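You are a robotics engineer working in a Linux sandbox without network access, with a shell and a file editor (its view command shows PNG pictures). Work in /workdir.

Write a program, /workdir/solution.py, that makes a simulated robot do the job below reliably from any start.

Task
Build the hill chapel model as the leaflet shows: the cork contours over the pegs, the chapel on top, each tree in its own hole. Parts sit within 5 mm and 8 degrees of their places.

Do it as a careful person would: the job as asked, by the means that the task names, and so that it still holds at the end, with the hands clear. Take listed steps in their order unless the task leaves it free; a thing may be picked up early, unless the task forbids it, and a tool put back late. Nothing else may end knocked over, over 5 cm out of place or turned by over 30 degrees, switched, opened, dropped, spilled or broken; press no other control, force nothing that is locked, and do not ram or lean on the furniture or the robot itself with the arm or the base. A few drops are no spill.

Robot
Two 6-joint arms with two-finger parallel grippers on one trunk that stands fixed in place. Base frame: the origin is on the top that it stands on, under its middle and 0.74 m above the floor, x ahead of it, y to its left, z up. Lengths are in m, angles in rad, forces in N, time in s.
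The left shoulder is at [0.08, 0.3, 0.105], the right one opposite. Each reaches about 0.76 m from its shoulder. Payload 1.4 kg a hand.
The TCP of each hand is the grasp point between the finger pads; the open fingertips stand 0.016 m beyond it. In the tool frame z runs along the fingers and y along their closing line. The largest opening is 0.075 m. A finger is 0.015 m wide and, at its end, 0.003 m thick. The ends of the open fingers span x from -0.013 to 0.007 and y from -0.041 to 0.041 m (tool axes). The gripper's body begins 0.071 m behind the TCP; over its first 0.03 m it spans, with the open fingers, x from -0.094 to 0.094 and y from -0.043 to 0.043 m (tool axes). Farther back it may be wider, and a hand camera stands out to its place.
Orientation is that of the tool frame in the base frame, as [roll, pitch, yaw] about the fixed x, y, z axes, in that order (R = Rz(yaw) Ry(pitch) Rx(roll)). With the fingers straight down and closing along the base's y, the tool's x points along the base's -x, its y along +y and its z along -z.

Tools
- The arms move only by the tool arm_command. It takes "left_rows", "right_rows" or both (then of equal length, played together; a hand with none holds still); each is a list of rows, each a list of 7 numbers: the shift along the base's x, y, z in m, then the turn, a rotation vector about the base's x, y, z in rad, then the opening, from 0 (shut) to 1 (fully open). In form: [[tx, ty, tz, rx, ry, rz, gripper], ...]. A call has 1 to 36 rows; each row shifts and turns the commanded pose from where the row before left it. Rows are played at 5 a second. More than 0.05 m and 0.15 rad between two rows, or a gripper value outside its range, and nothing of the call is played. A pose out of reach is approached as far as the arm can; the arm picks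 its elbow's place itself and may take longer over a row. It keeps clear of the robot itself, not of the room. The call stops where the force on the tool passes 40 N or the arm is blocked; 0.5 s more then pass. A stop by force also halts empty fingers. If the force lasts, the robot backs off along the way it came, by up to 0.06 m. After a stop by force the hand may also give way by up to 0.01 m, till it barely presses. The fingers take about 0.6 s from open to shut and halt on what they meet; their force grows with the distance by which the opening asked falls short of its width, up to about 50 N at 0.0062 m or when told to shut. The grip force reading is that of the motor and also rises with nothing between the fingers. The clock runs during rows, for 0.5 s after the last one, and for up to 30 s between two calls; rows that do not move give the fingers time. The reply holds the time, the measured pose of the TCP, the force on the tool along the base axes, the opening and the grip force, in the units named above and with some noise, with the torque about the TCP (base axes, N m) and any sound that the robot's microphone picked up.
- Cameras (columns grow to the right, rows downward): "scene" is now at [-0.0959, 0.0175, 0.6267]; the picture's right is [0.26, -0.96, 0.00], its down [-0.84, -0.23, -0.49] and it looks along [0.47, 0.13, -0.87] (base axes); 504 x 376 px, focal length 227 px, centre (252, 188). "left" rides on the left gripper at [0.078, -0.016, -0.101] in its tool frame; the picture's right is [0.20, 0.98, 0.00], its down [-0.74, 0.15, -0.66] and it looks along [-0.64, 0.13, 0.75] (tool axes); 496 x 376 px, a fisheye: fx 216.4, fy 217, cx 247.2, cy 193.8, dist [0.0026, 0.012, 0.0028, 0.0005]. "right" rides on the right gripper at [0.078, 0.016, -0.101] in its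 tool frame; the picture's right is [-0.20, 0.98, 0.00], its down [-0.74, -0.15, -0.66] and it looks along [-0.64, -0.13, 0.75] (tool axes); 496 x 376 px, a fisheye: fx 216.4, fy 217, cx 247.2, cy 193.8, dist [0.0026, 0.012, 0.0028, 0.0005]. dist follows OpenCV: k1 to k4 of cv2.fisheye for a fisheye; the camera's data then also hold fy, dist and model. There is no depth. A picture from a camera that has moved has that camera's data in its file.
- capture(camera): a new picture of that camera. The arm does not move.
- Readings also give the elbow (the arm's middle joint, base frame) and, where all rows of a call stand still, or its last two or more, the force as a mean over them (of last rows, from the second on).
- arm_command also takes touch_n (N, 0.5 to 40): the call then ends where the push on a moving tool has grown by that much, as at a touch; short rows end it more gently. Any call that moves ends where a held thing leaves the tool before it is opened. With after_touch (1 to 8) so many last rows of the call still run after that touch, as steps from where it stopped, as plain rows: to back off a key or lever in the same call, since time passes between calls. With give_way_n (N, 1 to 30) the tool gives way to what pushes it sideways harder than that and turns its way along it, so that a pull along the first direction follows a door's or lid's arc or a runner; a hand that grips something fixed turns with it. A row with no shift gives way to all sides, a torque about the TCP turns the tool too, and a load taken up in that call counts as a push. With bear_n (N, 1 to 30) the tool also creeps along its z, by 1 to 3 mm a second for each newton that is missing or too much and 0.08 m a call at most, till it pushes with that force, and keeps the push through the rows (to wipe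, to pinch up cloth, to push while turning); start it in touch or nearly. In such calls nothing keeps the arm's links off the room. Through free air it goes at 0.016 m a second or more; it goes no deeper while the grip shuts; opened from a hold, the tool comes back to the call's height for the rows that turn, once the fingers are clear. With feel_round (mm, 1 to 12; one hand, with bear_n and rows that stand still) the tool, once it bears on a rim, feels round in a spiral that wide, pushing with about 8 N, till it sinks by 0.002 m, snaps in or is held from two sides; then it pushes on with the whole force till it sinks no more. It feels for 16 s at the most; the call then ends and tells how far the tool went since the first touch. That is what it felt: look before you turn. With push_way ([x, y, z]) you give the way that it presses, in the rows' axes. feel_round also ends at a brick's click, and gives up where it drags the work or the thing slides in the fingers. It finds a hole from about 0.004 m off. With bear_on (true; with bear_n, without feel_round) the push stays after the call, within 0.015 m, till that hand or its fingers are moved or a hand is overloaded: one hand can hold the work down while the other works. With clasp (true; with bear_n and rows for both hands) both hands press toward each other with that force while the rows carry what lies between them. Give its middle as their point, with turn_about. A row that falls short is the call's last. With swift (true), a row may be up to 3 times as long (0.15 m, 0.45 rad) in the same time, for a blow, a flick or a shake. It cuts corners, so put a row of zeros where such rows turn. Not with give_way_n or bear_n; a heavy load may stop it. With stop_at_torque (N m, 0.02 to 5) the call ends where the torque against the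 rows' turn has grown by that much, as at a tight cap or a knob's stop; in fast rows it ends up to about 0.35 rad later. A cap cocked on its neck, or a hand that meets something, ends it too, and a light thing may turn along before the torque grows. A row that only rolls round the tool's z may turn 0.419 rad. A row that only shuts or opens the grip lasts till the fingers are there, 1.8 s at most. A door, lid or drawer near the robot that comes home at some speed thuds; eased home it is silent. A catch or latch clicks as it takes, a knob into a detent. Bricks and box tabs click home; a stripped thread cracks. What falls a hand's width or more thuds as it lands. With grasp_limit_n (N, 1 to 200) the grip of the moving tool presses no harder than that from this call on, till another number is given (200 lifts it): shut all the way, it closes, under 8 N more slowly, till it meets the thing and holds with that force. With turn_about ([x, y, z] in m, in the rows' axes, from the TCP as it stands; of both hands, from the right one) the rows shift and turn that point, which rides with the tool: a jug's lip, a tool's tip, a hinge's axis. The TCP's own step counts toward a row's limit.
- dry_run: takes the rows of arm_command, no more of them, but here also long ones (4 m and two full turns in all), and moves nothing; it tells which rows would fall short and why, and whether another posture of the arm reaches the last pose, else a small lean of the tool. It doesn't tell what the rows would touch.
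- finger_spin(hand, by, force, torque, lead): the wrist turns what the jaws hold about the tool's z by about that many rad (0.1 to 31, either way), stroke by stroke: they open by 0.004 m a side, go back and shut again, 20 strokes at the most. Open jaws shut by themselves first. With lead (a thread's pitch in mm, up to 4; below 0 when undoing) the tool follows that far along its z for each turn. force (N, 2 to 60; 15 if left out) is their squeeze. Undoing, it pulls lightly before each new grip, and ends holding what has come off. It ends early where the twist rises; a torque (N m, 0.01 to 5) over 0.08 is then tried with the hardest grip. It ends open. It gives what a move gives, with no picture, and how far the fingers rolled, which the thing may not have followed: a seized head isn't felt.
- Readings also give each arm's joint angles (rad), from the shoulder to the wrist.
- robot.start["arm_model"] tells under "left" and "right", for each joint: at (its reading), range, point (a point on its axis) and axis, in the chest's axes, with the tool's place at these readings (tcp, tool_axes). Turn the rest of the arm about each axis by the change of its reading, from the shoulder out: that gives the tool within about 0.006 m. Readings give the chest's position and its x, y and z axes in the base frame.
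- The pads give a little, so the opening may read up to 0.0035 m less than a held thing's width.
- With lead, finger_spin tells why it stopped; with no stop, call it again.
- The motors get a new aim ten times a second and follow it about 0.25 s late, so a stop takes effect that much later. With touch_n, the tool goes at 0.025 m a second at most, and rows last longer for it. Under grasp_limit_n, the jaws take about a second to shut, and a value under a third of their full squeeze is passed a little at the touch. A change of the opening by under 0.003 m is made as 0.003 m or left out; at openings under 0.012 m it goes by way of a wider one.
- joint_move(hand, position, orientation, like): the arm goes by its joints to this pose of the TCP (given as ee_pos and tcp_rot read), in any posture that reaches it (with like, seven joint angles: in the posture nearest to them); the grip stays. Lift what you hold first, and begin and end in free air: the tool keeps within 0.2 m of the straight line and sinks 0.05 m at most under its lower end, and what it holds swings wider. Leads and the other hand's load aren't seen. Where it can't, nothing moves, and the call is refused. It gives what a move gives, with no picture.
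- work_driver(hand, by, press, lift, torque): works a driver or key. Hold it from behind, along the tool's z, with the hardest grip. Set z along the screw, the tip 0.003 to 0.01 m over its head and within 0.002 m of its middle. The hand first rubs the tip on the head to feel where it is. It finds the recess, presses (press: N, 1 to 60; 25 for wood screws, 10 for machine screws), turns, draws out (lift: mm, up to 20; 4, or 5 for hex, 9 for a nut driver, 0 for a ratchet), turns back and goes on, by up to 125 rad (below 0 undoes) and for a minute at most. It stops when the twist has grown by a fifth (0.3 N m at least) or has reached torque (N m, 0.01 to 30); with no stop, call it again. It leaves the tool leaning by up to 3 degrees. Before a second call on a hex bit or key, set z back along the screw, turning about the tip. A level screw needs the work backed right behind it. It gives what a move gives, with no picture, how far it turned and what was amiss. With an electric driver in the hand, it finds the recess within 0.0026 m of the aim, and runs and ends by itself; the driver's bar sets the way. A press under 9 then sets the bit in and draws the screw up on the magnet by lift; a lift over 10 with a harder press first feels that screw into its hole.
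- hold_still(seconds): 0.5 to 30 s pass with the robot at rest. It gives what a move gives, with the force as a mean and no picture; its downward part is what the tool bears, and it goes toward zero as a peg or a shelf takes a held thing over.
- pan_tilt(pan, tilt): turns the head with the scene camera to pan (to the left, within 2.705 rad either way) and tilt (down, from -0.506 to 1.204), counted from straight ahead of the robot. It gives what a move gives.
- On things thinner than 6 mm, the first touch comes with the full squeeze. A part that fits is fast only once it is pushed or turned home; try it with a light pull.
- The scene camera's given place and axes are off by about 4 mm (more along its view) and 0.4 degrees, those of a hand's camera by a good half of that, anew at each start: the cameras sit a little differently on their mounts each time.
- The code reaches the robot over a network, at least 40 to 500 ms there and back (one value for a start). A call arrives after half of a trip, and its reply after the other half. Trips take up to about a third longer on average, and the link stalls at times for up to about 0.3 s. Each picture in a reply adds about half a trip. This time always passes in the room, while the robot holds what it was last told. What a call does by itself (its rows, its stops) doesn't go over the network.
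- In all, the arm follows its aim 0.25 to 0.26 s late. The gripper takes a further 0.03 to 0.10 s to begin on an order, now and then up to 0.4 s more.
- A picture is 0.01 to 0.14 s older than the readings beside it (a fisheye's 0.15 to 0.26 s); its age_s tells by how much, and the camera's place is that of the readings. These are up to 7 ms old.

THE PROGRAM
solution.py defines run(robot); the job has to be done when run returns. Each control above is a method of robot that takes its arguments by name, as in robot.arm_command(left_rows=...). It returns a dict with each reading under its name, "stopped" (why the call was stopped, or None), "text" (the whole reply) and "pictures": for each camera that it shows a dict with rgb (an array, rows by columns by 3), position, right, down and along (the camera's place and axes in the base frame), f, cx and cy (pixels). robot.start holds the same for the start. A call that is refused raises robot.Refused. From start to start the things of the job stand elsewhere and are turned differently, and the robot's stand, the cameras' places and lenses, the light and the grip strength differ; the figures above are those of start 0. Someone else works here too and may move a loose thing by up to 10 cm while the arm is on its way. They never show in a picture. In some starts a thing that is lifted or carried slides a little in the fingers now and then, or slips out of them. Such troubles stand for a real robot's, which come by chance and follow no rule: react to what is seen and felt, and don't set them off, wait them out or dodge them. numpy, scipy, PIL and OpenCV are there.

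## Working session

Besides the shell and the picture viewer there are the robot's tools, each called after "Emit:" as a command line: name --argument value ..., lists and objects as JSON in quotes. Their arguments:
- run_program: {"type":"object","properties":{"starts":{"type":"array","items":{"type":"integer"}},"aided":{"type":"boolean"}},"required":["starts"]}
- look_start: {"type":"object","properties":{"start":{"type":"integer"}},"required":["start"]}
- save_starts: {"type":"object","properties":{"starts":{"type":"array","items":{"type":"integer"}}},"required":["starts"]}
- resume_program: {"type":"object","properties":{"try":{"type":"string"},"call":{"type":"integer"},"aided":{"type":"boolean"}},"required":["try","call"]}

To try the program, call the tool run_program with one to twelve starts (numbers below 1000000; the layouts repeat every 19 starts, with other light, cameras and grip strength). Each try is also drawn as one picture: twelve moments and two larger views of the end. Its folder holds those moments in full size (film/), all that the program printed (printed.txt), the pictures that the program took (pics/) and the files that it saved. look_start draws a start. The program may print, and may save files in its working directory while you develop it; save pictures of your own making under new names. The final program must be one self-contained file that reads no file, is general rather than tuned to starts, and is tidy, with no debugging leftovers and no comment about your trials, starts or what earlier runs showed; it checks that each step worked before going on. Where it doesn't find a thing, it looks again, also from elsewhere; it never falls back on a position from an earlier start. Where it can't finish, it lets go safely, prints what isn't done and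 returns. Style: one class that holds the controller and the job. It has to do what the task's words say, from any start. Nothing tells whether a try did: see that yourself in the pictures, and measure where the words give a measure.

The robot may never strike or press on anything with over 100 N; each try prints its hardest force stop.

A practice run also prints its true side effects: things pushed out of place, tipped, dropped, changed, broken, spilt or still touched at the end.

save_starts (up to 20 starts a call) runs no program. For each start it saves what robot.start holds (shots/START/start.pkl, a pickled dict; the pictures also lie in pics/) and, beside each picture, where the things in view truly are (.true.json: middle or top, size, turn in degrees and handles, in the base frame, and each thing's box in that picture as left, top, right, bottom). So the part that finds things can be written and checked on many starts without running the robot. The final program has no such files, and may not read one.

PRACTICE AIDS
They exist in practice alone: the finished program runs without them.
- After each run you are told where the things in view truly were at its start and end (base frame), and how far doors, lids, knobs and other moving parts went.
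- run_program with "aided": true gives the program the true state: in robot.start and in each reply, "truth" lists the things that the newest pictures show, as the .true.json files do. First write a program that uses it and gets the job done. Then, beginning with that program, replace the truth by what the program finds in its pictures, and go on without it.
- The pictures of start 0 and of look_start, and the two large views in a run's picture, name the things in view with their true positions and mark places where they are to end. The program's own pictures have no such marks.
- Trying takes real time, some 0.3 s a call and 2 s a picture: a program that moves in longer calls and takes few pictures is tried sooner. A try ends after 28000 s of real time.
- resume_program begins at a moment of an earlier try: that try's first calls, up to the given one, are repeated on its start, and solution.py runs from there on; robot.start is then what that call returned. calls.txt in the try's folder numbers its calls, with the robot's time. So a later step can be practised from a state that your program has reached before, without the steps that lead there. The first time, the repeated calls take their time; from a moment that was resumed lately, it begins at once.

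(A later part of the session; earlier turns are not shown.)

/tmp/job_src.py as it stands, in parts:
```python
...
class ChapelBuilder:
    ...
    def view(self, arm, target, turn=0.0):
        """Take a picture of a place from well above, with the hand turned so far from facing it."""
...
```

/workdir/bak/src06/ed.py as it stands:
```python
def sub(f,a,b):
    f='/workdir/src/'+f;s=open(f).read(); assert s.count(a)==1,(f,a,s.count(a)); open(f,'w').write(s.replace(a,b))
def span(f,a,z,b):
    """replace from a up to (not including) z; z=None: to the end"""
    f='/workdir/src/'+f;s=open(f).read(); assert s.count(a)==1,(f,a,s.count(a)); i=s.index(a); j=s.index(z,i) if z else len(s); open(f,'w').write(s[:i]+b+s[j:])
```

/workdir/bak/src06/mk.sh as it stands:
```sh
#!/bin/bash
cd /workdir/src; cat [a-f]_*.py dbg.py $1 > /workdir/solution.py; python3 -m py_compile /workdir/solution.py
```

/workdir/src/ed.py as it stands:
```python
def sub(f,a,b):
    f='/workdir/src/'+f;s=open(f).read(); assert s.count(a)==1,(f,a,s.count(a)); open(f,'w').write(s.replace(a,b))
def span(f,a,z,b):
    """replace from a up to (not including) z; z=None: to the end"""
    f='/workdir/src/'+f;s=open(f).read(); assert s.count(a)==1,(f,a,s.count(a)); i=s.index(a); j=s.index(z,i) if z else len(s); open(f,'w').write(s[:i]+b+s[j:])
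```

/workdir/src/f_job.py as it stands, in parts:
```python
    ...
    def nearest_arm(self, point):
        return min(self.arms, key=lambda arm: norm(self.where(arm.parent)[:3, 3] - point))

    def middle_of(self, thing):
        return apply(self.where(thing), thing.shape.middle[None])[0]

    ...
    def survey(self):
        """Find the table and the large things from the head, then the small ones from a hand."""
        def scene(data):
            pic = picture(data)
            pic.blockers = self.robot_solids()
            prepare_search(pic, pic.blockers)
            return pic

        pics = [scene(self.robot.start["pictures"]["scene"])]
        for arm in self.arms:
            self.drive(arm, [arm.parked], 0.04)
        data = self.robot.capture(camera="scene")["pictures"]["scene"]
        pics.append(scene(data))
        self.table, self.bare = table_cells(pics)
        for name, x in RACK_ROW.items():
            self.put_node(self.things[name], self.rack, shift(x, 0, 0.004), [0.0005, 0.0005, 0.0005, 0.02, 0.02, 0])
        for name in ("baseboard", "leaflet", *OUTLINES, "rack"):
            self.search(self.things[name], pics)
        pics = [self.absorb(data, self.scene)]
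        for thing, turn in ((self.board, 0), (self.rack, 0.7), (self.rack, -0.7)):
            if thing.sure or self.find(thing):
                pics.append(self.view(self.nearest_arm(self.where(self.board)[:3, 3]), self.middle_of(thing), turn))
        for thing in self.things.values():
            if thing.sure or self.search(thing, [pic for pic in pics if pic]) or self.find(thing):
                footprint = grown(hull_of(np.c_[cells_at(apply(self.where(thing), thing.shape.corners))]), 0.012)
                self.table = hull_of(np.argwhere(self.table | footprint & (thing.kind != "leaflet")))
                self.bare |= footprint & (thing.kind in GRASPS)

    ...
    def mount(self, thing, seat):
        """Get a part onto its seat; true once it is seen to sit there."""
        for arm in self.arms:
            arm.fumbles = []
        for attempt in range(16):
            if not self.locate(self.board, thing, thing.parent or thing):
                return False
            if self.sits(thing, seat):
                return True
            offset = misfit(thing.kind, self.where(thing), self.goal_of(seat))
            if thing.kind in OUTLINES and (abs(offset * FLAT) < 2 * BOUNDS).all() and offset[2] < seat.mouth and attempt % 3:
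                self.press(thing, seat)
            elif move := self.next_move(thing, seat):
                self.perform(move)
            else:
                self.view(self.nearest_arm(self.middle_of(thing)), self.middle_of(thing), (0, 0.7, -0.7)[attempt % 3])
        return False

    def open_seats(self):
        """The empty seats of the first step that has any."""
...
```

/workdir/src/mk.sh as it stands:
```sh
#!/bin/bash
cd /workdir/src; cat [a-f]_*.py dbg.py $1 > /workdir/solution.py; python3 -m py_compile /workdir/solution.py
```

```bash
cd /workdir/src; cat t34.py t35.py t43.py t44.py; cat ev.py; cat t40.py
```

```text
# plan through synthetic layouts: t34.py tag first last [step]
from t4 import *
def base():
    if os.path.exists('/tmp/lay.pkl'): return pickle.load(open('/tmp/lay.pkl','rb'))
    Us=[true_poses(truth_of(i)) for i in range(19)];masks={}
    for d in sorted(glob.glob('/workdir/runs/016*')):
        s=int(d.split('start')[1])%19;b=restore(os.path.basename(d),int(sorted(glob.glob(d+'/state*'))[1][-7:-4]))
        m=masks.setdefault(s in(1,14),[]);m.append((b.table,b.bare))
    masks={k:(np.mean([x[0] for x in v],0)>=.5,np.mean([x[1] for x in v],0)>=.3) for k,v in masks.items()}
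    pickle.dump((Us,masks),open('/tmp/lay.pkl','wb'));return Us,masks
Us,masks=base();S0=start_of(0)
def layout(seed):
    r=np.random.default_rng(seed);front=seed%5==4 if seed>=19 else seed in(1,14)
    b=ChapelBuilder(Record(start=S0));b.table,b.bare=masks[front]
    for a in b.arms: a.q=a.parked;a.causes[:]=0
    R=Us[1 if front else 0]['rack'];U={'rack':R};fixed=b.robot_solids(parked=True)[-1:]
    for n in ['baseboard','leaflet',*OUTLINES,'nave','tower','spire']:
        for k in range(400):
            V=Us[r.integers(19)];m=SHAPES[n].middle*(1,1,0)
            T=shift(*r.normal(0,.012,2))@R@inverse(V['rack'])@V[n]@shift(*m)@spin(Z,r.normal(0,.1))@shift(*-m)
            if all(gap(SHAPES[n],T[None],SHAPES[o],W,.008)[0]>=.008 for o,W in U.items()) and gap(SHAPES[n],T[None],STAND,np.eye(4),.003)[0]>0 and norm(apply(T,SHAPES[n].corners)[:,:2]-(.06,-.3),axis=1).min()>.06: break
        U[n]=T
    if seed<19: U={n:T for n,T in Us[seed].items() if ' ' not in n}
    for n,T in U.items(): b.put_node(b.things[n],None,T,FLAT*.001)
    for n,x in RACK_ROW.items(): b.put_node(b.things[n],b.rack,shift(x,0,.004),FLAT*.001)
    for t in b.sure_things():
        f=grown(hull_of(np.c_[cells_at(apply(b.where(t),t.shape.corners))]),.012);b.table=hull_of(np.argwhere(b.table|f&(t.kind!='leaflet')));b.bare=b.bare|f&(t.kind in GRASPS)
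    return b,r
def through(b,r,label,trees=False):
    line=[]
    def do(m):
        t=m.thing;T=b.where(t);noise=lambda T,s:nudged(T,r.normal(0,1,6)*FLAT*np.repeat([s,10*s],3))
        if m.tow: U=noise(T@m.tow.end,.005);line.append('tow %s(%d)'%(t.name,norm((U-T)[:2,3])*1e3));b.put_node(t,None,U,FLAT*.001)
        elif m.spot is not None: line.append('%s>%s(%.1f)'%(t.name,m.spot[:2,3].round(2),m.hardship));b.put_node(t,None,noise(m.spot,.002),FLAT*.001)
        else:
            b.put_node(t,b.board,m.seat.T,SNUG);m.seat.part=t
            if m.hardship>4: line.append('%s hard %.1f'%(t.name,m.hardship))
    for st in b.stages[:None if trees else -1]:
        for _ in st:
            t,seat=b.choose([s for s in st if not s.part])
            for k in range(10):
                m=b.next_move(t,seat)
                if b.care<1: line.append("narrow")
                if m is None: break
                do(m)
                if seat.part: break
            if not seat.part:
                line.append(t.name+(' LOOP' if m else ' NOPLAN'));pickle.dump(({k:v for k,v in vars(b).items() if k!='robot'},t.name),open(f'/tmp/fail_{label}_{t.name}.pkl','wb'))
            b.put_node(t,b.board,seat.T,SNUG);seat.part=t
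    return line
def failure(seed,name):
    b=ChapelBuilder.__new__(ChapelBuilder);vars(b).update(pickle.load(open(f'/tmp/fail_{seed}_{name}.pkl','rb'))[0]);t=b.things[name];return b,t,b.seat_of(t)
if __name__=='__main__':
  for i in eval(sys.argv[1]):
    b,r=layout(i);t0=time.time()
    print(i,' | '.join(through(b,r,i,len(sys.argv)>2)),'%.0fs'%(time.time()-t0),flush=True)
from t34 import *
ims=[]
for f in sorted(glob.glob('/tmp/fail_*.pkl'))[:12]:
    _,s,n=f[:-4].split('_');b,t,seat=failure(s,n);im=top(b,480,[Record(shape=t.shape,T=b.where(t),col=(0,0,255))])[:440,100:];cv2.putText(im,s+' '+n,(5,20),0,.7,(0,0,255));ims.append(im)
    takes=b.takes(t);puts=b.options(t.kind,b.goal_of(seat),seat.mouth,b.obstacles(t),True)
    print(s,n,b.where(t)[:2,3],round(yaw_of(b.where(t))),'takes',takes.min(1),'puts',puts.min(1),'alone',b.options(t.kind,b.where(t),0,[],False).min(1))
mont(ims,4,1,f'/workdir/v/{sys.argv[1]}.png')
from tools import *
def last_state(run):
    n=max(int(f[-7:-4]) for f in glob.glob(f'/workdir/runs/{run}/state*'));return restore(run,n),n
def show(c,g,n):
    t=np.degrees(ALL_TILTS).round().astype(int);o=np.argsort(t)
    for a,row in zip('LR',c): print('   ',n,a,' '.join('%d:%.1f'%(t[i%len(t)],row[i]) for i in np.concatenate([o+k*len(t) for k in range(len(row)//len(t))]) if np.isfinite(row[i])))
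if __name__=='__main__':
  for run in ['021_start77','021_start82','021_start83','021_start85']:
    b,n=last_state(run);t=[t for t in b.things.values() if t.kind in TREES and t.parent in (None,*b.arms)][0]
    print(run,n,t.name,'mid',b.middle_of(t),'axis',b.where(t)[:3,2])
    for care in (1,.3):
        b.care=care;print(' care',care)
        if t.parent is None: show(b.takes(t),GRASPS[t.kind],'take')
        for s in b.open_seats():
            if s.kind==t.kind: show(b.options(t.kind,b.goal_of(s),s.mouth,b.obstacles(t),True),0,s.name[-16:])
from t43 import *
for run,name in [('021_start76','spire'),('021_start78','spire'),('021_start80','nave')]:
    b,n=last_state(run);t=b.things[name]
    L=pickle.load(open(f'/workdir/runs/{run}/log.pkl','rb'));tr=[x for r in L[n-3:n+1] for x in r[2].get('truth',[]) if name in x['name']][-1]
    print(run,n,t.name,'mid',b.middle_of(t),'axes',b.where(t)[:3,:3].T.round(2).tolist(),'low',apply(b.where(t),t.shape.corners)[:,2].min(),tr)
    for care in (1,.3):
        b.care=care;print(' care',care)
        if t.parent is None: show(b.takes(t),GRASPS[t.kind],'take')
        for s in b.open_seats():
            if s.kind==t.kind and care==1: show(b.options(t.kind,b.goal_of(s),s.mouth,b.obstacles(t),True),0,s.name[-16:])
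import sys,re,glob
# events in the logs of a run
for f in sorted(glob.glob(f'/workdir/runs/{sys.argv[1]}*/log.txt'),key=lambda f:int(re.findall(r'start(\d+)',f)[0])):
    out=[];part=''
    for l in open(f):
        w=l.split()
        if len(w)<3 or not w[0].isdigit(): out.append(l.strip()[:100]);continue
        n,k=w[0],w[2]
        if k=='mount' and w[3]!='->': part=' '.join(w[3:5]) if w[4].isdigit() else w[3];continue
        e=None
        if k=='STOPPED': e='SLIP' if 'left the tool' in l else 'STOP '+l.split('):')[-1].strip()[:40]
        elif k=='SOUND': e=l.split('SOUND')[1].strip()[:50]
        elif 'LOST' in l: e=' '.join(re.findall(r'LOST \w+(?: \d)?(?= )',l+' '))
        elif k=='NO': e='NOPLAN'
        elif k=='DROP': e='**DROP '+' '.join(w[3:])
        elif len(w)>3 and w[3]=='->' and k in('approach','reach_in','pinch','carry','lower','find','travel'): e=k+'!'
        elif k=='travel' and w[4]=='False': e='travel!'
        elif k in('press','set_aside','drag','let_go','find') and w[3]!='->': e=k
        elif k=='plan' and 'None' not in l and 'TOW' not in l: e='relay '+w[3]
        elif k=='look' and 'upd' in l:
            u=[float(x) for x in l.split('upd')[1].split()[:6]]
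            if max(map(abs,u[:3]))>9 or max(map(abs,u[3:]))>9: e='upd(%s)'%' '.join('%.0f'%x for x in u)
        if e:
            if part: out.append('['+part+']');part=''
            out.append(n+':'+e)
    print(f.split('/')[-2],' '.join(out)[:int(sys.argv[2]) if sys.argv[2:] else 900])
# end poses against the seats (from the last truth of an aided run) and things that moved without the robot
from tools import *
for d in sorted(glob.glob(f'/workdir/runs/{sys.argv[1]}*')):
    L=pickle.load(open(d+'/log.pkl','rb'));last={}
    for n,(name,kw,r) in enumerate(L):
        t=r.get('truth') or []
        if t and sum('spruce' in x['name'] or 'birch' in x['name'] for x in t)==5 and len(t)>=14: last=t
    by={}
    for x in last: by.setdefault(short(x['name']),[]).append(x)
    B=true_poses(last)['baseboard'];worst=[]
    for st in stages():
        for s in st:
            G=B@s.T;m=apply(G,SHAPES[s.kind].middle[None])[0]
            x=min(by[s.kind],key=lambda x:norm(np.array(x['centre'])-m));f=360/FOLDS.get(s.kind,1)
            worst.append((norm(np.array(x['centre'])-m)*1e3,abs((x['yaw']-yaw_of(G)+f/2)%f-f/2)*(s.kind not in TREES),s.kind))
    print(os.path.basename(d),'pos %.1f %s'%max(worst)[::2],'yaw %.1f %s'%max(worst,key=lambda w:w[1])[1:])
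print(last[0])
```

```bash
cd /workdir/src; python3 - <<'E'
from ed import *
sub('f_job.py','''        for arm in self.arms:
            arm.fumbles = []
        for attempt in range(16):
''','''        turns = [0, 0.7, -0.7]
        for arm in self.arms:
            arm.fumbles = []
        for attempt in range(16):
''')
sub('f_job.py','''            else:
                self.view(self.nearest_arm(self.middle_of(thing)), self.middle_of(thing), (0, 0.7, -0.7)[attempt % 3])
        return False
''','''            elif turns:
                self.view(self.nearest_arm(self.middle_of(thing)), self.middle_of(thing), turns.pop(0))
            else:
                break
        return False
''')
E
cat x2.py; ./mk.sh x2.py
```

```text
def run(robot):
    R = Recorder(robot)
    try:
        Traced(R).build()
    except Exception:
        traceback.print_exc(file=LOG); print(traceback.format_exc()[-400:])
    finally:
        R.save()
```

Emit:
run_program --starts '[88,89,90,91,92,93,94,95,96,97,98,99]' --aided true

```text
start 88: the program ran to its end; ended at 687 s after 401 calls; force stops 0; side effects: none; picture: runs/022_start88/film.png
truly, at the start (base frame, m): hill model baseboard middle [0.398, 0.274, 0.046], turned 60.0 degrees; largest cork contour middle [0.573, 0.525, 0.005], turned 44.0 degrees; large cork contour middle [0.144, 0.11, 0.005], turned 27.0 degrees; medium cork contour middle [0.27, 0.003, 0.005], turned 42.0 degrees; small cork contour middle [0.655, 0.353, 0.005], turned 13.0 degrees; smallest cork contour middle [0.31, -0.102, 0.005], turned 47.0 degrees; model chapel nave middle [0.505, 0.038, 0.022], turned 49.0 degrees; model chapel tower middle [0.542, 0.104, 0.033], turned 38.0 degrees; model chapel spire middle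 [0.613, 0.191, 0.025], turned 55.0 degrees; model spruce middle [0.418, 0.086, 0.036], turned 45.0 degrees; model spruce middle [0.484, 0.152, 0.036], turned 45.0 degrees; model spruce middle [0.518, 0.185, 0.036], turned 45.0 degrees; model birch middle [0.451, 0.119, 0.029], turned 45.0 degrees; model birch middle [0.551, 0.219, 0.029], turned 45.0 degrees; hill chapel leaflet middle [0.299, 0.622, 0.133], turned 23.0 degrees
truly, at the end (base frame, m): hill model baseboard middle [0.398, 0.274, 0.046], turned 60.0 degrees; largest cork contour middle [0.403, 0.276, 0.035], turned 60.0 degrees; large cork contour middle [0.392, 0.271, 0.045], turned 59.0 degrees; medium cork contour middle [0.382, 0.266, 0.055], turned 59.0 degrees; small cork contour middle [0.375, 0.263, 0.065], turned 59.0 degrees; smallest cork contour middle [0.37, 0.261, 0.075], turned 59.0 degrees; model chapel nave middle [0.376, 0.272, 0.102], turned 60.0 degrees; model chapel tower middle [0.352, 0.231, 0.113], turned 60.0 degrees; model chapel spire middle [0.351, 0.231, 0.163], turned 59.0 degrees; model spruce middle [0.41, 0.353, 0.072], turned 93.0 degrees; model spruce middle [0.453, 0.3, 0.072], turned 29.0 degrees; model spruce middle [0.457, 0.358, 0.062], turned 60.0 degrees; model birch middle [0.407, 0.203, 0.065], turned 60.0 degrees; model birch middle [0.462, 0.249, 0.055], turned 75.0 degrees; hill chapel leaflet middle [0.299, 0.622, 0.133], turned 23.0 degrees
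The model is built.
wall 1420 sim 687 cpu 99 calls 401

start 89: the program ran to its end; ended at 799 s after 431 calls; force stops 0; side effects: none; picture: runs/022_start89/film.png
truly, at the start (base frame, m): hill model baseboard middle [0.371, 0.242, 0.046], turned 50.0 degrees; largest cork contour middle [0.536, 0.472, 0.005], turned 46.0 degrees; large cork contour middle [0.166, 0.084, 0.005], turned 41.0 degrees; medium cork contour middle [0.248, -0.041, 0.005], turned 44.0 degrees; small cork contour middle [0.721, 0.315, 0.005], turned 36.0 degrees; smallest cork contour middle [0.37, -0.077, 0.005], turned 50.0 degrees; model chapel nave middle [0.478, 0.033, 0.022], turned 24.0 degrees; model chapel tower middle [0.548, 0.125, 0.033], turned 29.0 degrees; model chapel spire middle [0.603, 0.17, 0.025], turned 34.0 degrees; model spruce middle [0.418, 0.086, 0.036], turned 45.0 degrees; model spruce middle [0.484, 0.152, 0.036], turned 45.0 degrees; model spruce middle [0.518, 0.185, 0.036], turned 45.0 degrees; model birch middle [0.451, 0.119, 0.029], turned 45.0 degrees; model birch middle [0.551, 0.219, 0.029], turned 45.0 degrees; hill chapel leaflet middle [0.309, 0.63, 0.133], turned 22.0 degrees
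truly, at the end (base frame, m): hill model baseboard middle [0.371, 0.242, 0.046], turned 50.0 degrees; largest cork contour middle [0.377, 0.243, 0.035], turned 50.0 degrees; large cork contour middle [0.365, 0.24, 0.045], turned 50.0 degrees; medium cork contour middle [0.355, 0.237, 0.055], turned 50.0 degrees; small cork contour middle [0.347, 0.235, 0.065], turned 50.0 degrees; smallest cork contour middle [0.341, 0.234, 0.075], turned 50.0 degrees; model chapel nave middle [0.35, 0.244, 0.102], turned 50.0 degrees; model chapel tower middle [0.319, 0.207, 0.113], turned 50.0 degrees; model chapel spire middle [0.319, 0.208, 0.163], turned 50.0 degrees; model spruce middle [0.441, 0.315, 0.062], turned 78.0 degrees; model spruce middle [0.398, 0.318, 0.072], turned 64.0 degrees; model spruce middle [0.428, 0.26, 0.072], turned 6.0 degrees; model birch middle [0.368, 0.171, 0.065], turned 36.0 degrees; model birch middle [0.43, 0.207, 0.055], turned 64.0 degrees; hill chapel leaflet middle [0.309, 0.63, 0.133], turned 22.0 degrees
The model is built.
wall 1569 sim 799 cpu 124 calls 431

start 90: the program ran to its end; ended at 966 s after 596 calls; force stops 0; side effects: none; picture: runs/022_start90/film.png
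truly, at the start (base frame, m): hill model baseboard middle [0.461, -0.104, 0.046], turned 0.0 degrees; largest cork contour middle [0.773, -0.087, 0.005], turned 1.0 degrees; large cork contour middle [0.187, 0.006, 0.005], turned 37.0 degrees; medium cork contour middle [0.194, -0.188, 0.005], turned 0.0 degrees; small cork contour middle [0.72, -0.303, 0.005], turned 8.0 degrees; smallest cork contour middle [0.183, -0.296, 0.005], turned 12.0 degrees; model chapel nave middle [0.368, -0.303, 0.022], turned -7.0 degrees; model chapel tower middle [0.585, -0.303, 0.033], turned 4.0 degrees; model chapel spire middle [0.624, -0.178, 0.025], turned 8.0 degrees; model spruce middle [0.356, -0.235, 0.036], turned 0.0 degrees; model spruce middle [0.45, -0.235, 0.036], turned 0.0 degrees; model spruce middle [0.497, -0.235, 0.036], turned 0.0 degrees; model birch middle [0.403, -0.235, 0.029], turned 0.0 degrees; model birch middle [0.544, -0.235, 0.029], turned 0.0 degrees; hill chapel leaflet middle [0.724, 0.195, 0.133], turned -11.0 degrees
truly, at the end (base frame, m): hill model baseboard middle [0.461, -0.104, 0.046], turned 0.0 degrees; largest cork contour middle [0.465, -0.107, 0.035], turned 0.0 degrees; large cork contour middle [0.456, -0.1, 0.045], turned 0.0 degrees; medium cork contour middle [0.447, -0.094, 0.055], turned -1.0 degrees; small cork contour middle [0.44, -0.089, 0.065], turned -1.0 degrees; smallest cork contour middle [0.435, -0.086, 0.075], turned 0.0 degrees; model chapel nave middle [0.449, -0.086, 0.102], turned 0.0 degrees; model chapel tower middle [0.401, -0.085, 0.113], turned -1.0 degrees; model chapel spire middle [0.401, -0.085, 0.163], turned -1.0 degrees; model spruce middle [0.513, -0.136, 0.072], turned 15.0 degrees;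 model spruce middle [0.536, -0.075, 0.072], turned -11.0 degrees; model spruce middle [0.561, -0.111, 0.062], turned 30.0 degrees; model birch middle [0.472, -0.172, 0.055], turned 76.0 degrees; model birch middle [0.405, -0.147, 0.065], turned 60.0 degrees
The model is built.
wall 1986 sim 966 cpu 145 calls 596

start 91: the program ran to its end; ended at 670 s after 376 calls; force stops 0; side effects: none; picture: runs/022_start91/film.png
truly, at the start (base frame, m): hill model baseboard middle [0.376, 0.252, 0.046], turned 46.0 degrees; largest cork contour middle [0.589, 0.509, 0.005], turned 39.0 degrees; large cork contour middle [0.132, 0.111, 0.005], turned 64.0 degrees; medium cork contour middle [0.267, -0.006, 0.005], turned 46.0 degrees; small cork contour middle [0.688, 0.3, 0.005], turned 75.0 degrees; smallest cork contour middle [0.371, -0.045, 0.005], turned 50.0 degrees; model chapel nave middle [0.476, 0.037, 0.022], turned 26.0 degrees; model chapel tower middle [0.586, 0.114, 0.033], turned 42.0 degrees; model chapel spire middle [0.615, 0.154, 0.025], turned 49.0 degrees; model spruce middle [0.418, 0.086, 0.036], turned 45.0 degrees; model spruce middle [0.484, 0.152, 0.036], turned 45.0 degrees; model spruce middle [0.518, 0.185, 0.036], turned 45.0 degrees; model birch middle [0.451, 0.119, 0.029], turned 45.0 degrees; model birch middle [0.551, 0.219, 0.029], turned 45.0 degrees; hill chapel leaflet middle [0.378, 0.625, 0.133], turned 36.0 degrees
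truly, at the end (base frame, m): hill model baseboard middle [0.376, 0.252, 0.046], turned 46.0 degrees; largest cork contour middle [0.381, 0.253, 0.035], turned 46.0 degrees; large cork contour middle [0.369, 0.251, 0.045], turned 46.0 degrees; medium cork contour middle [0.359, 0.249, 0.055], turned 46.0 degrees; small cork contour middle [0.351, 0.247, 0.065], turned 46.0 degrees; smallest cork contour middle [0.345, 0.246, 0.075], turned 46.0 degrees; model chapel nave middle [0.354, 0.256, 0.102], turned 46.0 degrees; model chapel tower middle [0.321, 0.222, 0.113], turned 46.0 degrees; model chapel spire middle [0.321, 0.222, 0.163], turned 46.0 degrees; model spruce middle [0.453, 0.32, 0.062], turned 105.0 degrees; model spruce middle [0.435, 0.265, 0.072], turned 29.0 degrees; model spruce middle [0.405, 0.327, 0.072], turned 45.0 degrees; model birch middle [0.368, 0.182, 0.065], turned 45.0 degrees; model birch middle [0.432, 0.213, 0.055], turned 61.0 degrees; hill chapel leaflet middle [0.378, 0.625, 0.133], turned 36.0 degrees
The model is built.
wall 1288 sim 670 cpu 109 calls 376

start 92: the program ran to its end; ended at 897 s after 586 calls; force stops 0; side effects: none; picture: runs/022_start92/film.png
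truly, at the start (base frame, m): hill model baseboard middle [0.393, 0.239, 0.046], turned 43.0 degrees; largest cork contour middle [0.562, 0.44, 0.005], turned 40.0 degrees; large cork contour middle [0.117, 0.133, 0.005], turned 38.0 degrees; medium cork contour middle [0.244, 0.03, 0.005], turned 58.0 degrees; small cork contour middle [0.657, 0.254, 0.005], turned 51.0 degrees; smallest cork contour middle [0.312, -0.117, 0.005], turned 41.0 degrees; model chapel nave middle [0.459, 0.009, 0.022], turned 68.0 degrees; model chapel tower middle [0.523, 0.101, 0.033], turned 25.0 degrees; model chapel spire middle [0.601, 0.151, 0.025], turned 66.0 degrees; model spruce middle [0.418, 0.086, 0.036], turned 45.0 degrees; model spruce middle [0.484, 0.152, 0.036], turned 45.0 degrees; model spruce middle [0.518, 0.185, 0.036], turned 45.0 degrees; model birch middle [0.451, 0.119, 0.029], turned 45.0 degrees; model birch middle [0.551, 0.219, 0.029], turned 45.0 degrees; hill chapel leaflet middle [0.39, 0.637, 0.133], turned 29.0 degrees
truly, at the end (base frame, m): hill model baseboard middle [0.393, 0.239, 0.046], turned 43.0 degrees; largest cork contour middle [0.398, 0.24, 0.035], turned 43.0 degrees; large cork contour middle [0.387, 0.238, 0.045], turned 43.0 degrees; medium cork contour middle [0.376, 0.237, 0.055], turned 43.0 degrees; small cork contour middle [0.368, 0.235, 0.065], turned 43.0 degrees; smallest cork contour middle [0.362, 0.235, 0.075], turned 43.0 degrees; model chapel nave middle [0.372, 0.244, 0.102], turned 43.0 degrees; model chapel tower middle [0.336, 0.212, 0.113], turned 43.0 degrees; model chapel spire middle [0.336, 0.212, 0.163], turned 43.0 degrees; model spruce middle [0.474, 0.304, 0.062], turned 101.0 degrees; model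 spruce middle [0.453, 0.248, 0.072], turned 28.0 degrees; model spruce middle [0.427, 0.312, 0.072], turned -18.0 degrees; model birch middle [0.381, 0.169, 0.065], turned 28.0 degrees; model birch middle [0.447, 0.197, 0.055], turned 58.0 degrees
The model is built.
wall 2024 sim 897 cpu 127 calls 586

start 93: the program ran to its end; ended at 948 s after 623 calls; force stops 0; side effects: none; picture: runs/022_start93/film.png
truly, at the start (base frame, m): hill model baseboard middle [0.396, 0.266, 0.046], turned 59.0 degrees; largest cork contour middle [0.564, 0.509, 0.005], turned 31.0 degrees; large cork contour middle [0.129, 0.116, 0.005], turned 14.0 degrees; medium cork contour middle [0.286, -0.004, 0.005], turned 47.0 degrees; small cork contour middle [0.662, 0.263, 0.005], turned 61.0 degrees; smallest cork contour middle [0.369, -0.078, 0.005], turned 44.0 degrees; model chapel nave middle [0.437, 0.02, 0.022], turned 44.0 degrees; model chapel tower middle [0.561, 0.112, 0.033], turned 17.0 degrees; model chapel spire middle [0.615, 0.149, 0.025], turned 59.0 degrees; model spruce middle [0.418, 0.086, 0.036], turned 45.0 degrees; model spruce middle [0.484, 0.152, 0.036], turned 45.0 degrees; model spruce middle [0.518, 0.185, 0.036], turned 45.0 degrees; model birch middle [0.451, 0.119, 0.029], turned 45.0 degrees; model birch middle [0.551, 0.219, 0.029], turned 45.0 degrees; hill chapel leaflet middle [0.283, 0.638, 0.133], turned 32.0 degrees
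truly, at the end (base frame, m): hill model baseboard middle [0.396, 0.266, 0.046], turned 59.0 degrees; largest cork contour middle [0.401, 0.269, 0.035], turned 59.0 degrees; large cork contour middle [0.39, 0.264, 0.045], turned 60.0 degrees; medium cork contour middle [0.381, 0.26, 0.055], turned 59.0 degrees; small cork contour middle [0.373, 0.256, 0.065], turned 59.0 degrees; smallest cork contour middle [0.368, 0.254, 0.075], turned 59.0 degrees; model chapel nave middle [0.375, 0.266, 0.102], turned 59.0 degrees; model chapel tower middle [0.35, 0.224, 0.113], turned 59.0 degrees; model chapel spire middle [0.35, 0.225, 0.163], turned 59.0 degrees; model spruce middle [0.455, 0.351, 0.062], turned 116.0 degrees; model spruce middle [0.484, 0.152, 0.036], turned 45.0 degrees; model spruce middle [0.518, 0.185, 0.036], turned 45.0 degrees; model birch middle [0.451, 0.119, 0.029], turned 45.0 degrees; model birch middle [0.459, 0.242, 0.055], turned 74.0 degrees; hill chapel leaflet middle [0.283, 0.638, 0.133], turned 32.0 degrees
Not done: birch at (0.049, -0.086), spruce at (0.112, 0.013), spruce at (0.088, -0.050), birch at (-0.018, -0.061)
wall 2006 sim 948 cpu 148 calls 623

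start 94: the program ran to its end; ended at 918 s after 602 calls; force stops 0; side effects: none; picture: runs/022_start94/film.png
truly, at the start (base frame, m): hill model baseboard middle [0.403, 0.266, 0.046], turned 54.0 degrees; largest cork contour middle [0.542, 0.547, 0.005], turned 39.0 degrees; large cork contour middle [0.128, 0.141, 0.005], turned 26.0 degrees; medium cork contour middle [0.266, -0.005, 0.005], turned 44.0 degrees; small cork contour middle [0.667, 0.367, 0.005], turned 73.0 degrees; smallest cork contour middle [0.302, -0.107, 0.005], turned 44.0 degrees; model chapel nave middle [0.47, 0.028, 0.022], turned 30.0 degrees; model chapel tower middle [0.583, 0.245, 0.033], turned 38.0 degrees; model chapel spire middle [0.607, 0.15, 0.025], turned 30.0 degrees; model spruce middle [0.418, 0.086, 0.036], turned 45.0 degrees; model spruce middle [0.484, 0.152, 0.036], turned 45.0 degrees; model spruce middle [0.518, 0.185, 0.036], turned 45.0 degrees; model birch middle [0.451, 0.119, 0.029], turned 45.0 degrees; model birch middle [0.551, 0.219, 0.029], turned 45.0 degrees; hill chapel leaflet middle [0.345, 0.643, 0.133], turned 45.0 degrees
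truly, at the end (base frame, m): hill model baseboard middle [0.403, 0.266, 0.046], turned 54.0 degrees; largest cork contour middle [0.409, 0.268, 0.035], turned 53.0 degrees; large cork contour middle [0.397, 0.264, 0.045], turned 54.0 degrees; medium cork contour middle [0.387, 0.261, 0.055], turned 54.0 degrees; small cork contour middle [0.379, 0.258, 0.065], turned 54.0 degrees; smallest cork contour middle [0.374, 0.256, 0.075], turned 54.0 degrees; model chapel nave middle [0.381, 0.267, 0.102], turned 54.0 degrees; model chapel tower middle [0.353, 0.229, 0.113], turned 54.0 degrees; model chapel spire middle [0.353, 0.229, 0.163], turned 54.0 degrees; model spruce middle [0.471, 0.344, 0.062], turned 85.0 degrees; model spruce middle [0.422, 0.345, 0.072], turned 66.0 degrees; model spruce middle [0.458, 0.288, 0.072], turned 8.0 degrees; model birch middle [0.404, 0.195, 0.065], turned 53.0 degrees; model birch middle [0.464, 0.235, 0.055], turned 68.0 degrees
The model is built.
wall 1948 sim 918 cpu 144 calls 602

start 95: the program ran to its end; ended at 795 s after 371 calls; force stops 0; side effects: none; picture: runs/022_start95/film.png
truly, at the start (base frame, m): hill model baseboard middle [0.408, 0.264, 0.046], turned 41.0 degrees; largest cork contour middle [0.561, 0.481, 0.005], turned 46.0 degrees; large cork contour middle [0.155, 0.138, 0.005], turned 42.0 degrees; medium cork contour middle [0.255, -0.006, 0.005], turned 34.0 degrees; small cork contour middle [0.644, 0.345, 0.005], turned 53.0 degrees; smallest cork contour middle [0.308, -0.129, 0.005], turned 34.0 degrees; model chapel nave middle [0.481, 0.061, 0.022], turned 44.0 degrees; model chapel tower middle [0.572, 0.124, 0.033], turned 53.0 degrees; model chapel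 spire middle [0.632, 0.188, 0.025], turned 21.0 degrees; model spruce middle [0.418, 0.086, 0.036], turned 45.0 degrees; model spruce middle [0.484, 0.152, 0.036], turned 45.0 degrees; model spruce middle [0.518, 0.185, 0.036], turned 45.0 degrees; model birch middle [0.451, 0.119, 0.029], turned 45.0 degrees; model birch middle [0.551, 0.219, 0.029], turned 45.0 degrees; hill chapel leaflet middle [0.293, 0.569, 0.133], turned 31.0 degrees
truly, at the end (base frame, m): hill model baseboard middle [0.408, 0.264, 0.046], turned 41.0 degrees; largest cork contour middle [0.413, 0.265, 0.035], turned 41.0 degrees; large cork contour middle [0.401, 0.264, 0.045], turned 41.0 degrees; medium cork contour middle [0.39, 0.262, 0.055], turned 41.0 degrees; small cork contour middle [0.383, 0.262, 0.065], turned 41.0 degrees; smallest cork contour middle [0.377, 0.261, 0.075], turned 41.0 degrees; model chapel nave middle [0.387, 0.27, 0.102], turned 41.0 degrees; model chapel tower middle [0.35, 0.239, 0.113], turned 41.0 degrees; model chapel spire middle [0.35, 0.239, 0.163], turned 41.0 degrees; model spruce middle [0.468, 0.272, 0.072], turned 42.0 degrees; model spruce middle [0.443, 0.337, 0.072], turned 41.0 degrees; model spruce middle [0.49, 0.326, 0.062], turned 41.0 degrees; model birch middle [0.394, 0.195, 0.065], turned 40.0 degrees; model birch middle [0.46, 0.221, 0.055], turned 56.0 degrees; hill chapel leaflet middle [0.293, 0.569, 0.133], turned 31.0 degrees
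The model is built.
wall 1452 sim 794 cpu 122 calls 371

start 96: the program ran to its end; ended at 787 s after 404 calls; force stops 0; side effects: none; picture: runs/022_start96/film.png
truly, at the start (base frame, m): hill model baseboard middle [0.474, -0.081, 0.046], turned 3.0 degrees; largest cork contour middle [0.762, -0.079, 0.005], turned -5.0 degrees; large cork contour middle [0.216, -0.03, 0.005], turned -13.0 degrees; medium cork contour middle [0.193, -0.202, 0.005], turned 1.0 degrees; small cork contour middle [0.743, -0.236, 0.005], turned 3.0 degrees; smallest cork contour middle [0.233, -0.311, 0.005], turned 2.0 degrees; model chapel nave middle [0.352, -0.302, 0.022], turned 7.0 degrees; model chapel tower middle [0.433, -0.306, 0.033], turned -5.0 degrees; model chapel spire middle [0.611, -0.229, 0.025], turned 1.0 degrees; model spruce middle [0.356, -0.235, 0.036], turned 0.0 degrees; model spruce middle [0.45, -0.235, 0.036], turned 0.0 degrees; model spruce middle [0.497, -0.235, 0.036], turned 0.0 degrees; model birch middle [0.403, -0.235, 0.029], turned 0.0 degrees; model birch middle [0.544, -0.235, 0.029], turned 0.0 degrees; hill chapel leaflet middle [0.557, 0.231, 0.133], turned -20.0 degrees
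truly, at the end (base frame, m): hill model baseboard middle [0.474, -0.081, 0.046], turned 3.0 degrees; largest cork contour middle [0.479, -0.085, 0.035], turned 3.0 degrees; large cork contour middle [0.469, -0.078, 0.045], turned 3.0 degrees; medium cork contour middle [0.46, -0.073, 0.055], turned 3.0 degrees; small cork contour middle [0.453, -0.068, 0.065], turned 3.0 degrees; smallest cork contour middle [0.448, -0.065, 0.075], turned 3.0 degrees; model chapel nave middle [0.461, -0.064, 0.102], turned 3.0 degrees; model chapel tower middle [0.413, -0.066, 0.113], turned 3.0 degrees; model chapel spire middle [0.413, -0.066, 0.163], turned 3.0 degrees; model spruce middle [0.545, -0.046, 0.072], turned 14.0 degrees; model spruce middle [0.662, -0.085, 0.01], turned -42.0 degrees; model spruce middle [0.497, -0.235, 0.036], turned 0.0 degrees; model birch middle [0.403, -0.235, 0.029], turned 0.0 degrees; model birch middle [0.544, -0.235, 0.029], turned 0.0 degrees; hill chapel leaflet middle [0.557, 0.231, 0.133], turned -20.0 degrees
Not done: spruce at (0.139, -0.025), birch at (0.049, -0.086), spruce at (0.088, -0.050), birch at (-0.018, -0.061)
wall 1606 sim 787 cpu 167 calls 404

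start 97: the program ran to its end; ended at 716 s after 418 calls; force stops 0; side effects: none; picture: runs/022_start97/film.png
truly, at the start (base frame, m): hill model baseboard middle [0.376, 0.259, 0.046], turned 55.0 degrees; largest cork contour middle [0.578, 0.471, 0.005], turned 54.0 degrees; large cork contour middle [0.119, 0.108, 0.005], turned 44.0 degrees; medium cork contour middle [0.252, 0.035, 0.005], turned 35.0 degrees; small cork contour middle [0.686, 0.317, 0.005], turned 76.0 degrees; smallest cork contour middle [0.391, -0.031, 0.005], turned 57.0 degrees; model chapel nave middle [0.505, 0.045, 0.022], turned 43.0 degrees; model chapel tower middle [0.552, 0.128, 0.033], turned 37.0 degrees; model chapel spire middle [0.63, 0.186, 0.025], turned 67.0 degrees; model spruce middle [0.418, 0.086, 0.036], turned 45.0 degrees; model spruce middle [0.484, 0.152, 0.036], turned 45.0 degrees; model spruce middle [0.518, 0.185, 0.036], turned 45.0 degrees; model birch middle [0.451, 0.119, 0.029], turned 45.0 degrees; hill chapel leaflet middle [0.274, 0.599, 0.133], turned 22.0 degrees
truly, at the end (base frame, m): hill model baseboard middle [0.376, 0.259, 0.046], turned 55.0 degrees; largest cork contour middle [0.382, 0.26, 0.035], turned 55.0 degrees; large cork contour middle [0.37, 0.256, 0.045], turned 55.0 degrees; medium cork contour middle [0.36, 0.252, 0.055], turned 55.0 degrees; small cork contour middle [0.353, 0.249, 0.065], turned 55.0 degrees; smallest cork contour middle [0.347, 0.248, 0.075], turned 55.0 degrees; model chapel nave middle [0.355, 0.259, 0.102], turned 55.0 degrees; model chapel tower middle [0.327, 0.219, 0.113], turned 55.0 degrees; model chapel spire middle [0.327, 0.22, 0.163], turned 54.0 degrees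; model spruce middle [0.442, 0.339, 0.062], turned 115.0 degrees; model spruce middle [0.394, 0.337, 0.072], turned 10.0 degrees; model spruce middle [0.433, 0.279, 0.072], turned 25.0 degrees; model birch middle [0.38, 0.187, 0.065], turned 40.0 degrees; model birch middle [0.438, 0.229, 0.055], turned 70.0 degrees; hill chapel leaflet middle [0.274, 0.599, 0.133], turned 22.0 degrees
The model is built.
wall 1414 sim 716 cpu 116 calls 418

start 98: the program ran to its end; ended at 723 s after 406 calls; force stops 0; side effects: none; picture: runs/022_start98/film.png
truly, at the start (base frame, m): hill model baseboard middle [0.413, 0.263, 0.046], turned 51.0 degrees; largest cork contour middle [0.613, 0.492, 0.005], turned 40.0 degrees; large cork contour middle [0.147, 0.134, 0.005], turned 77.0 degrees; medium cork contour middle [0.234, -0.048, 0.005], turned 48.0 degrees; small cork contour middle [0.666, 0.265, 0.005], turned 35.0 degrees; smallest cork contour middle [0.33, -0.121, 0.005], turned 45.0 degrees; model chapel nave middle [0.449, 0.021, 0.022], turned 36.0 degrees; model chapel tower middle [0.503, 0.065, 0.033], turned 37.0 degrees; model chapel spire middle [0.587, 0.143, 0.025], turned 55.0 degrees; model spruce middle [0.418, 0.086, 0.036], turned 45.0 degrees; model spruce middle [0.484, 0.152, 0.036], turned 45.0 degrees; model spruce middle [0.518, 0.185, 0.036], turned 45.0 degrees; model birch middle [0.451, 0.119, 0.029], turned 45.0 degrees; model birch middle [0.551, 0.219, 0.029], turned 45.0 degrees; hill chapel leaflet middle [0.384, 0.622, 0.133], turned 34.0 degrees
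truly, at the end (base frame, m): hill model baseboard middle [0.413, 0.263, 0.046], turned 51.0 degrees; largest cork contour middle [0.418, 0.264, 0.035], turned 51.0 degrees; large cork contour middle [0.407, 0.261, 0.045], turned 51.0 degrees; medium cork contour middle [0.396, 0.258, 0.055], turned 51.0 degrees; small cork contour middle [0.389, 0.255, 0.065], turned 51.0 degrees; smallest cork contour middle [0.383, 0.254, 0.075], turned 51.0 degrees; model chapel nave middle [0.391, 0.264, 0.102], turned 51.0 degrees; model chapel tower middle [0.361, 0.227, 0.113], turned 51.0 degrees; model chapel spire middle [0.361, 0.227, 0.163], turned 51.0 degrees; model spruce middle [0.435, 0.34, 0.072], turned 83.0 degrees; model spruce middle [0.484, 0.338, 0.062], turned 67.0 degrees; model spruce middle [0.471, 0.281, 0.072], turned 20.0 degrees; model birch middle [0.412, 0.192, 0.065], turned 51.0 degrees; model birch middle [0.472, 0.229, 0.055], turned 51.0 degrees; hill chapel leaflet middle [0.384, 0.622, 0.133], turned 34.0 degrees
The model is built.
wall 1366 sim 723 cpu 124 calls 406

start 99: the program ran to its end; ended at 72 s after 31 calls; force stops 0; side effects: none; picture: runs/022_start99/film.png
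truly, at the start (base frame, m): hill model baseboard middle [0.395, 0.273, 0.046], turned 57.0 degrees; largest cork contour middle [0.576, 0.527, 0.005], turned 31.0 degrees; large cork contour middle [0.182, 0.118, 0.005], turned 40.0 degrees; medium cork contour middle [0.257, -0.02, 0.005], turned 39.0 degrees; small cork contour middle [0.72, 0.343, 0.005], turned 52.0 degrees; smallest cork contour middle [0.339, -0.113, 0.005], turned 43.0 degrees; model chapel nave middle [0.469, 0.041, 0.022], turned 20.0 degrees; model chapel tower middle [0.554, 0.135, 0.033], turned 42.0 degrees; model chapel spire middle [0.65, 0.173, 0.025], turned 45.0 degrees; model spruce middle [0.418, 0.086, 0.036], turned 45.0 degrees; model spruce middle [0.484, 0.152, 0.036], turned 45.0 degrees; model spruce middle [0.518, 0.185, 0.036], turned 45.0 degrees; model birch middle [0.451, 0.119, 0.029], turned 45.0 degrees; model birch middle [0.551, 0.219, 0.029], turned 45.0 degrees; hill chapel leaflet middle [0.351, 0.636, 0.133], turned 39.0 degrees
truly, at the end (base frame, m): hill model baseboard middle [0.37, 0.358, 0.046], turned 65.0 degrees; largest cork contour middle [0.401, 0.274, 0.035], turned 57.0 degrees; large cork contour middle [0.182, 0.118, 0.005], turned 40.0 degrees; medium cork contour middle [0.257, -0.02, 0.005], turned 39.0 degrees; small cork contour middle [0.72, 0.343, 0.005], turned 52.0 degrees; smallest cork contour middle [0.339, -0.113, 0.005], turned 43.0 degrees; model chapel nave middle [0.469, 0.041, 0.022], turned 20.0 degrees; model chapel tower middle [0.554, 0.135, 0.033], turned 42.0 degrees; model chapel spire middle [0.65, 0.173, 0.025], turned 45.0 degrees; model spruce middle [0.418, 0.086, 0.036], turned 45.0 degrees; model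 spruce middle [0.484, 0.152, 0.036], turned 45.0 degrees; model spruce middle [0.518, 0.185, 0.036], turned 45.0 degrees; model birch middle [0.451, 0.119, 0.029], turned 45.0 degrees; model birch middle [0.551, 0.219, 0.029], turned 45.0 degrees; hill chapel leaflet middle [0.348, 0.644, 0.133], turned 38.0 degrees
self.inspect(arm, thing, seat.T @ how[0], np.clip(offset[2], 0, mouth))
    ~~~~~~~~~~~~^^^^^^^^^^^^^^^^^^^^^^^^^^^^^^^^^^^^^^^^^^^^^^^^^^^^^^^^^^^
  File "solution.py", line 1703, in inspect
    share = self.fit(data, arm.camera, self.sure_things(), self.spread).pic.share[thing.name]
            ~~~~~~~~~~~~~~~~~~~~~~~~~~~~~~~~~~~~~~~~~~~~~~~~~~~~~~~~~~~~~~~~~~~~~^^^^^^^^^^^^
KeyError: 'largest'

wall 169 sim 71 cpu 22 calls 31
```

```bash
cd /workdir/src; python3 ev.py 022 1300; tail -42 ../runs/022_start99/log.txt | head -24 | cut -c1-220
```

```text
022_start88 [smallest] 98:relay smallest 101:upd(-13 6 1 2 -2 -2) [nave] 145:carry! 145:carry! 145:set_aside [birch 1] 400:let_go 401:let_go
022_start89 [small] 84:drag 87:find [birch 1] 430:let_go 431:let_go
022_start90 [largest] 15:drag 18:find 20:relay largest 23:upd(-10 -12 1 -1 -2 -3) [small] 128:drag 131:find [smallest] 156:relay smallest [birch 2] 595:let_go 595:let_go
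022_start91 [large] 38:left hand out of reach, approached as far as the a 38:reach_in! [small] 87:relay small 96:relay small [birch 1] 375:let_go 376:let_go
022_start92 [smallest] 101:relay smallest 122:LOST smallest 122:reach_in! 125:find [spruce 3] 413:lower! [birch 1] 585:let_go 586:let_go
022_start93 [large] 30:relay large [birch 2] 622:let_go 623:let_go
022_start94 [large] 30:relay large [smallest] 117:relay smallest [tower] 178:relay tower [birch 1] 601:let_go 602:let_go
022_start95 [largest] 13:LOST largest 13:reach_in! 16:find 25:drag 28:find [smallest] 120:relay smallest 123:upd(3 16 1 -4 -1 1) [birch 1] 370:let_go 371:let_go
022_start96 [largest] 9:relay small 26:relay spire 48:drag 51:find 59:drag 62:find [medium] 114:relay medium [smallest] 174:relay smallest [spruce 2] 395:LOST spruce 2 395:find 397:NOPLAN 397:NOPLAN 399:NOPLAN 399:NOPLAN 401:NOPLAN 401:NOPLAN 403:NOPLAN 403:NOPLAN 403:let_go 403:let_go
022_start97 [large] 40:SLIP 40:find 42:relay large 45:upd(8 14 -6 -2 -1 -2) [small] 102:relay small [birch 1] 417:let_go 418:let_go
022_start98 [large] 37:LOST large 37:reach_in! 40:find 42:relay large 45:upd(9 -16 -0 1 3 5) [small] 112:drag 115:find [smallest] 142:relay smallest [birch 1] 405:let_go 406:let_go
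022_start99 [largest] 22:LOST baseboard Traceback (most recent call last): File "solution.py", line 2004, in run Traced(R).build() ~~~~~~~~~~~~~~~^^ File "solution.py", line 1856, in build while self.open_seats() and self.mount(*self.choose(self.open_seats())): ~~~~~~~~~~^^^^^^^^^^^^^^^^^^^^^^^^^^^^^^^^^ File "solution.py", line 1927, in mount r = traced('mount')(s, thing, seat) File "solution.py", line 1914, in method try: r = getattr(ChapelBuilder, name)(s, *a, **k) ~~~~~~~~~~~~~~~~~~~~~~~~~~~~^^^^^^^^^^^^ File "solution.py", line 1830, in mount self.perform(move) ~~~~~~~~~~~~^^^^^^ File "solution.py", line 1947, in perform super().perform(r) ~~~~~~~~~~~~~~~^^^ File "solution.py", line 1563, in perform self.put(arm, grasp, move.seat, move.spot) ~~~~~~~~^^^^^^^^^^^^^^^^^^^^^^^^^^^^^^^^^^ File "solution.py", line 1914, in method try: r = getattr(ChapelBuilder, name)(s, *a, **k) ~~~~~~~~~~~~~~~~~~~~~~~~~~~~^^^^^^^^^^^^ File "solution.py", line 1691, in put self.inspect(arm, thing, seat.T @ how[0], np.clip(offset[2], 0, mouth)) ~~~~~~~~~~~~^^^^^^^^^^^^^^^^^^^^^^^^^^^^^^^^^^^^^^^^^^^^^^^^^^^^^^^^^^^ File "solution.py", line 1703, in inspect share = self.fit(data, arm.camera, self.sure_things(), self.spread).pic.share[thing.name] ~~~~~~~~~~~~~~~~~~~~~~~~~~~~~~~~~~~~~~~~~~~~~~~~~~~~~~~~~~~~~~~~~~
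 20    58     lower left
 21    61       glide -0.6 0.9 -1.3 0.2 0.2 -0.4 F [ 2. -1.  1.] open 34.5
 22    61       look 0.89 largest 350/353 rack 18/35 LOST baseboard | upd 0.1 0.0 -0.1 0.1 0.0 0.1
 23    63       settle -0.5 -0.6 2.1 0.1 0.1 -0.4 => 0.3 -0.0 -0.1 0.3 0.4 0.0 n 1 F [-1.  1. -1.]
 24    63       look 0.90 largest 348/354 | upd 0.1 0.0 -0.0 0.0 0.0 0.1
 24    63       settle -0.1 -0.2 -0.3 0.3 0.4 -0.0 => -0.1 -0.2 -0.3 0.3 0.4 -0.0 n 0 F 0
 25    64       settle -0.1 -0.2 6.2 0.3 0.4 -0.0 => -0.4 -0.0 0.5 0.3 0.4 0.0 n 1 F [ 2. -0.  2.]
 26    66       glide -0.3 -0.6 1.0 -0.0 0.2 -0.0 F [ 2. -1.  2.] open 34.3
 27    66       look 0.89 largest 344/360 | upd 0.1 0.0 -0.0 0.0 0.1 0.1
 28    67       glide -0.1 -0.2 0.1 -0.2 -0.1 -0.2 F [1. 0. 1.] open 34.3
 30    71     glide 2.5 1.1 -0.3 -0.0 -0.4 0.5 F [-3.  2. -2.] open 44.2
Traceback (most recent call last):
  File "solution.py", line 2004, in run
    Traced(R).build()
    ~~~~~~~~~~~~~~~^^
  File "solution.py", line 1856, in build
    while self.open_seats() and self.mount(*self.choose(self.open_seats())):
                                ~~~~~~~~~~^^^^^^^^^^^^^^^^^^^^^^^^^^^^^^^^^
  File "solution.py", line 1927, in mount
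    r = traced('mount')(s, thing, seat)
  File "solution.py", line 1914, in method
    try: r = getattr(ChapelBuilder, name)(s, *a, **k)
             ~~~~~~~~~~~~~~~~~~~~~~~~~~~~^^^^^^^^^^^^
  File "solution.py", line 1830, in mount
```

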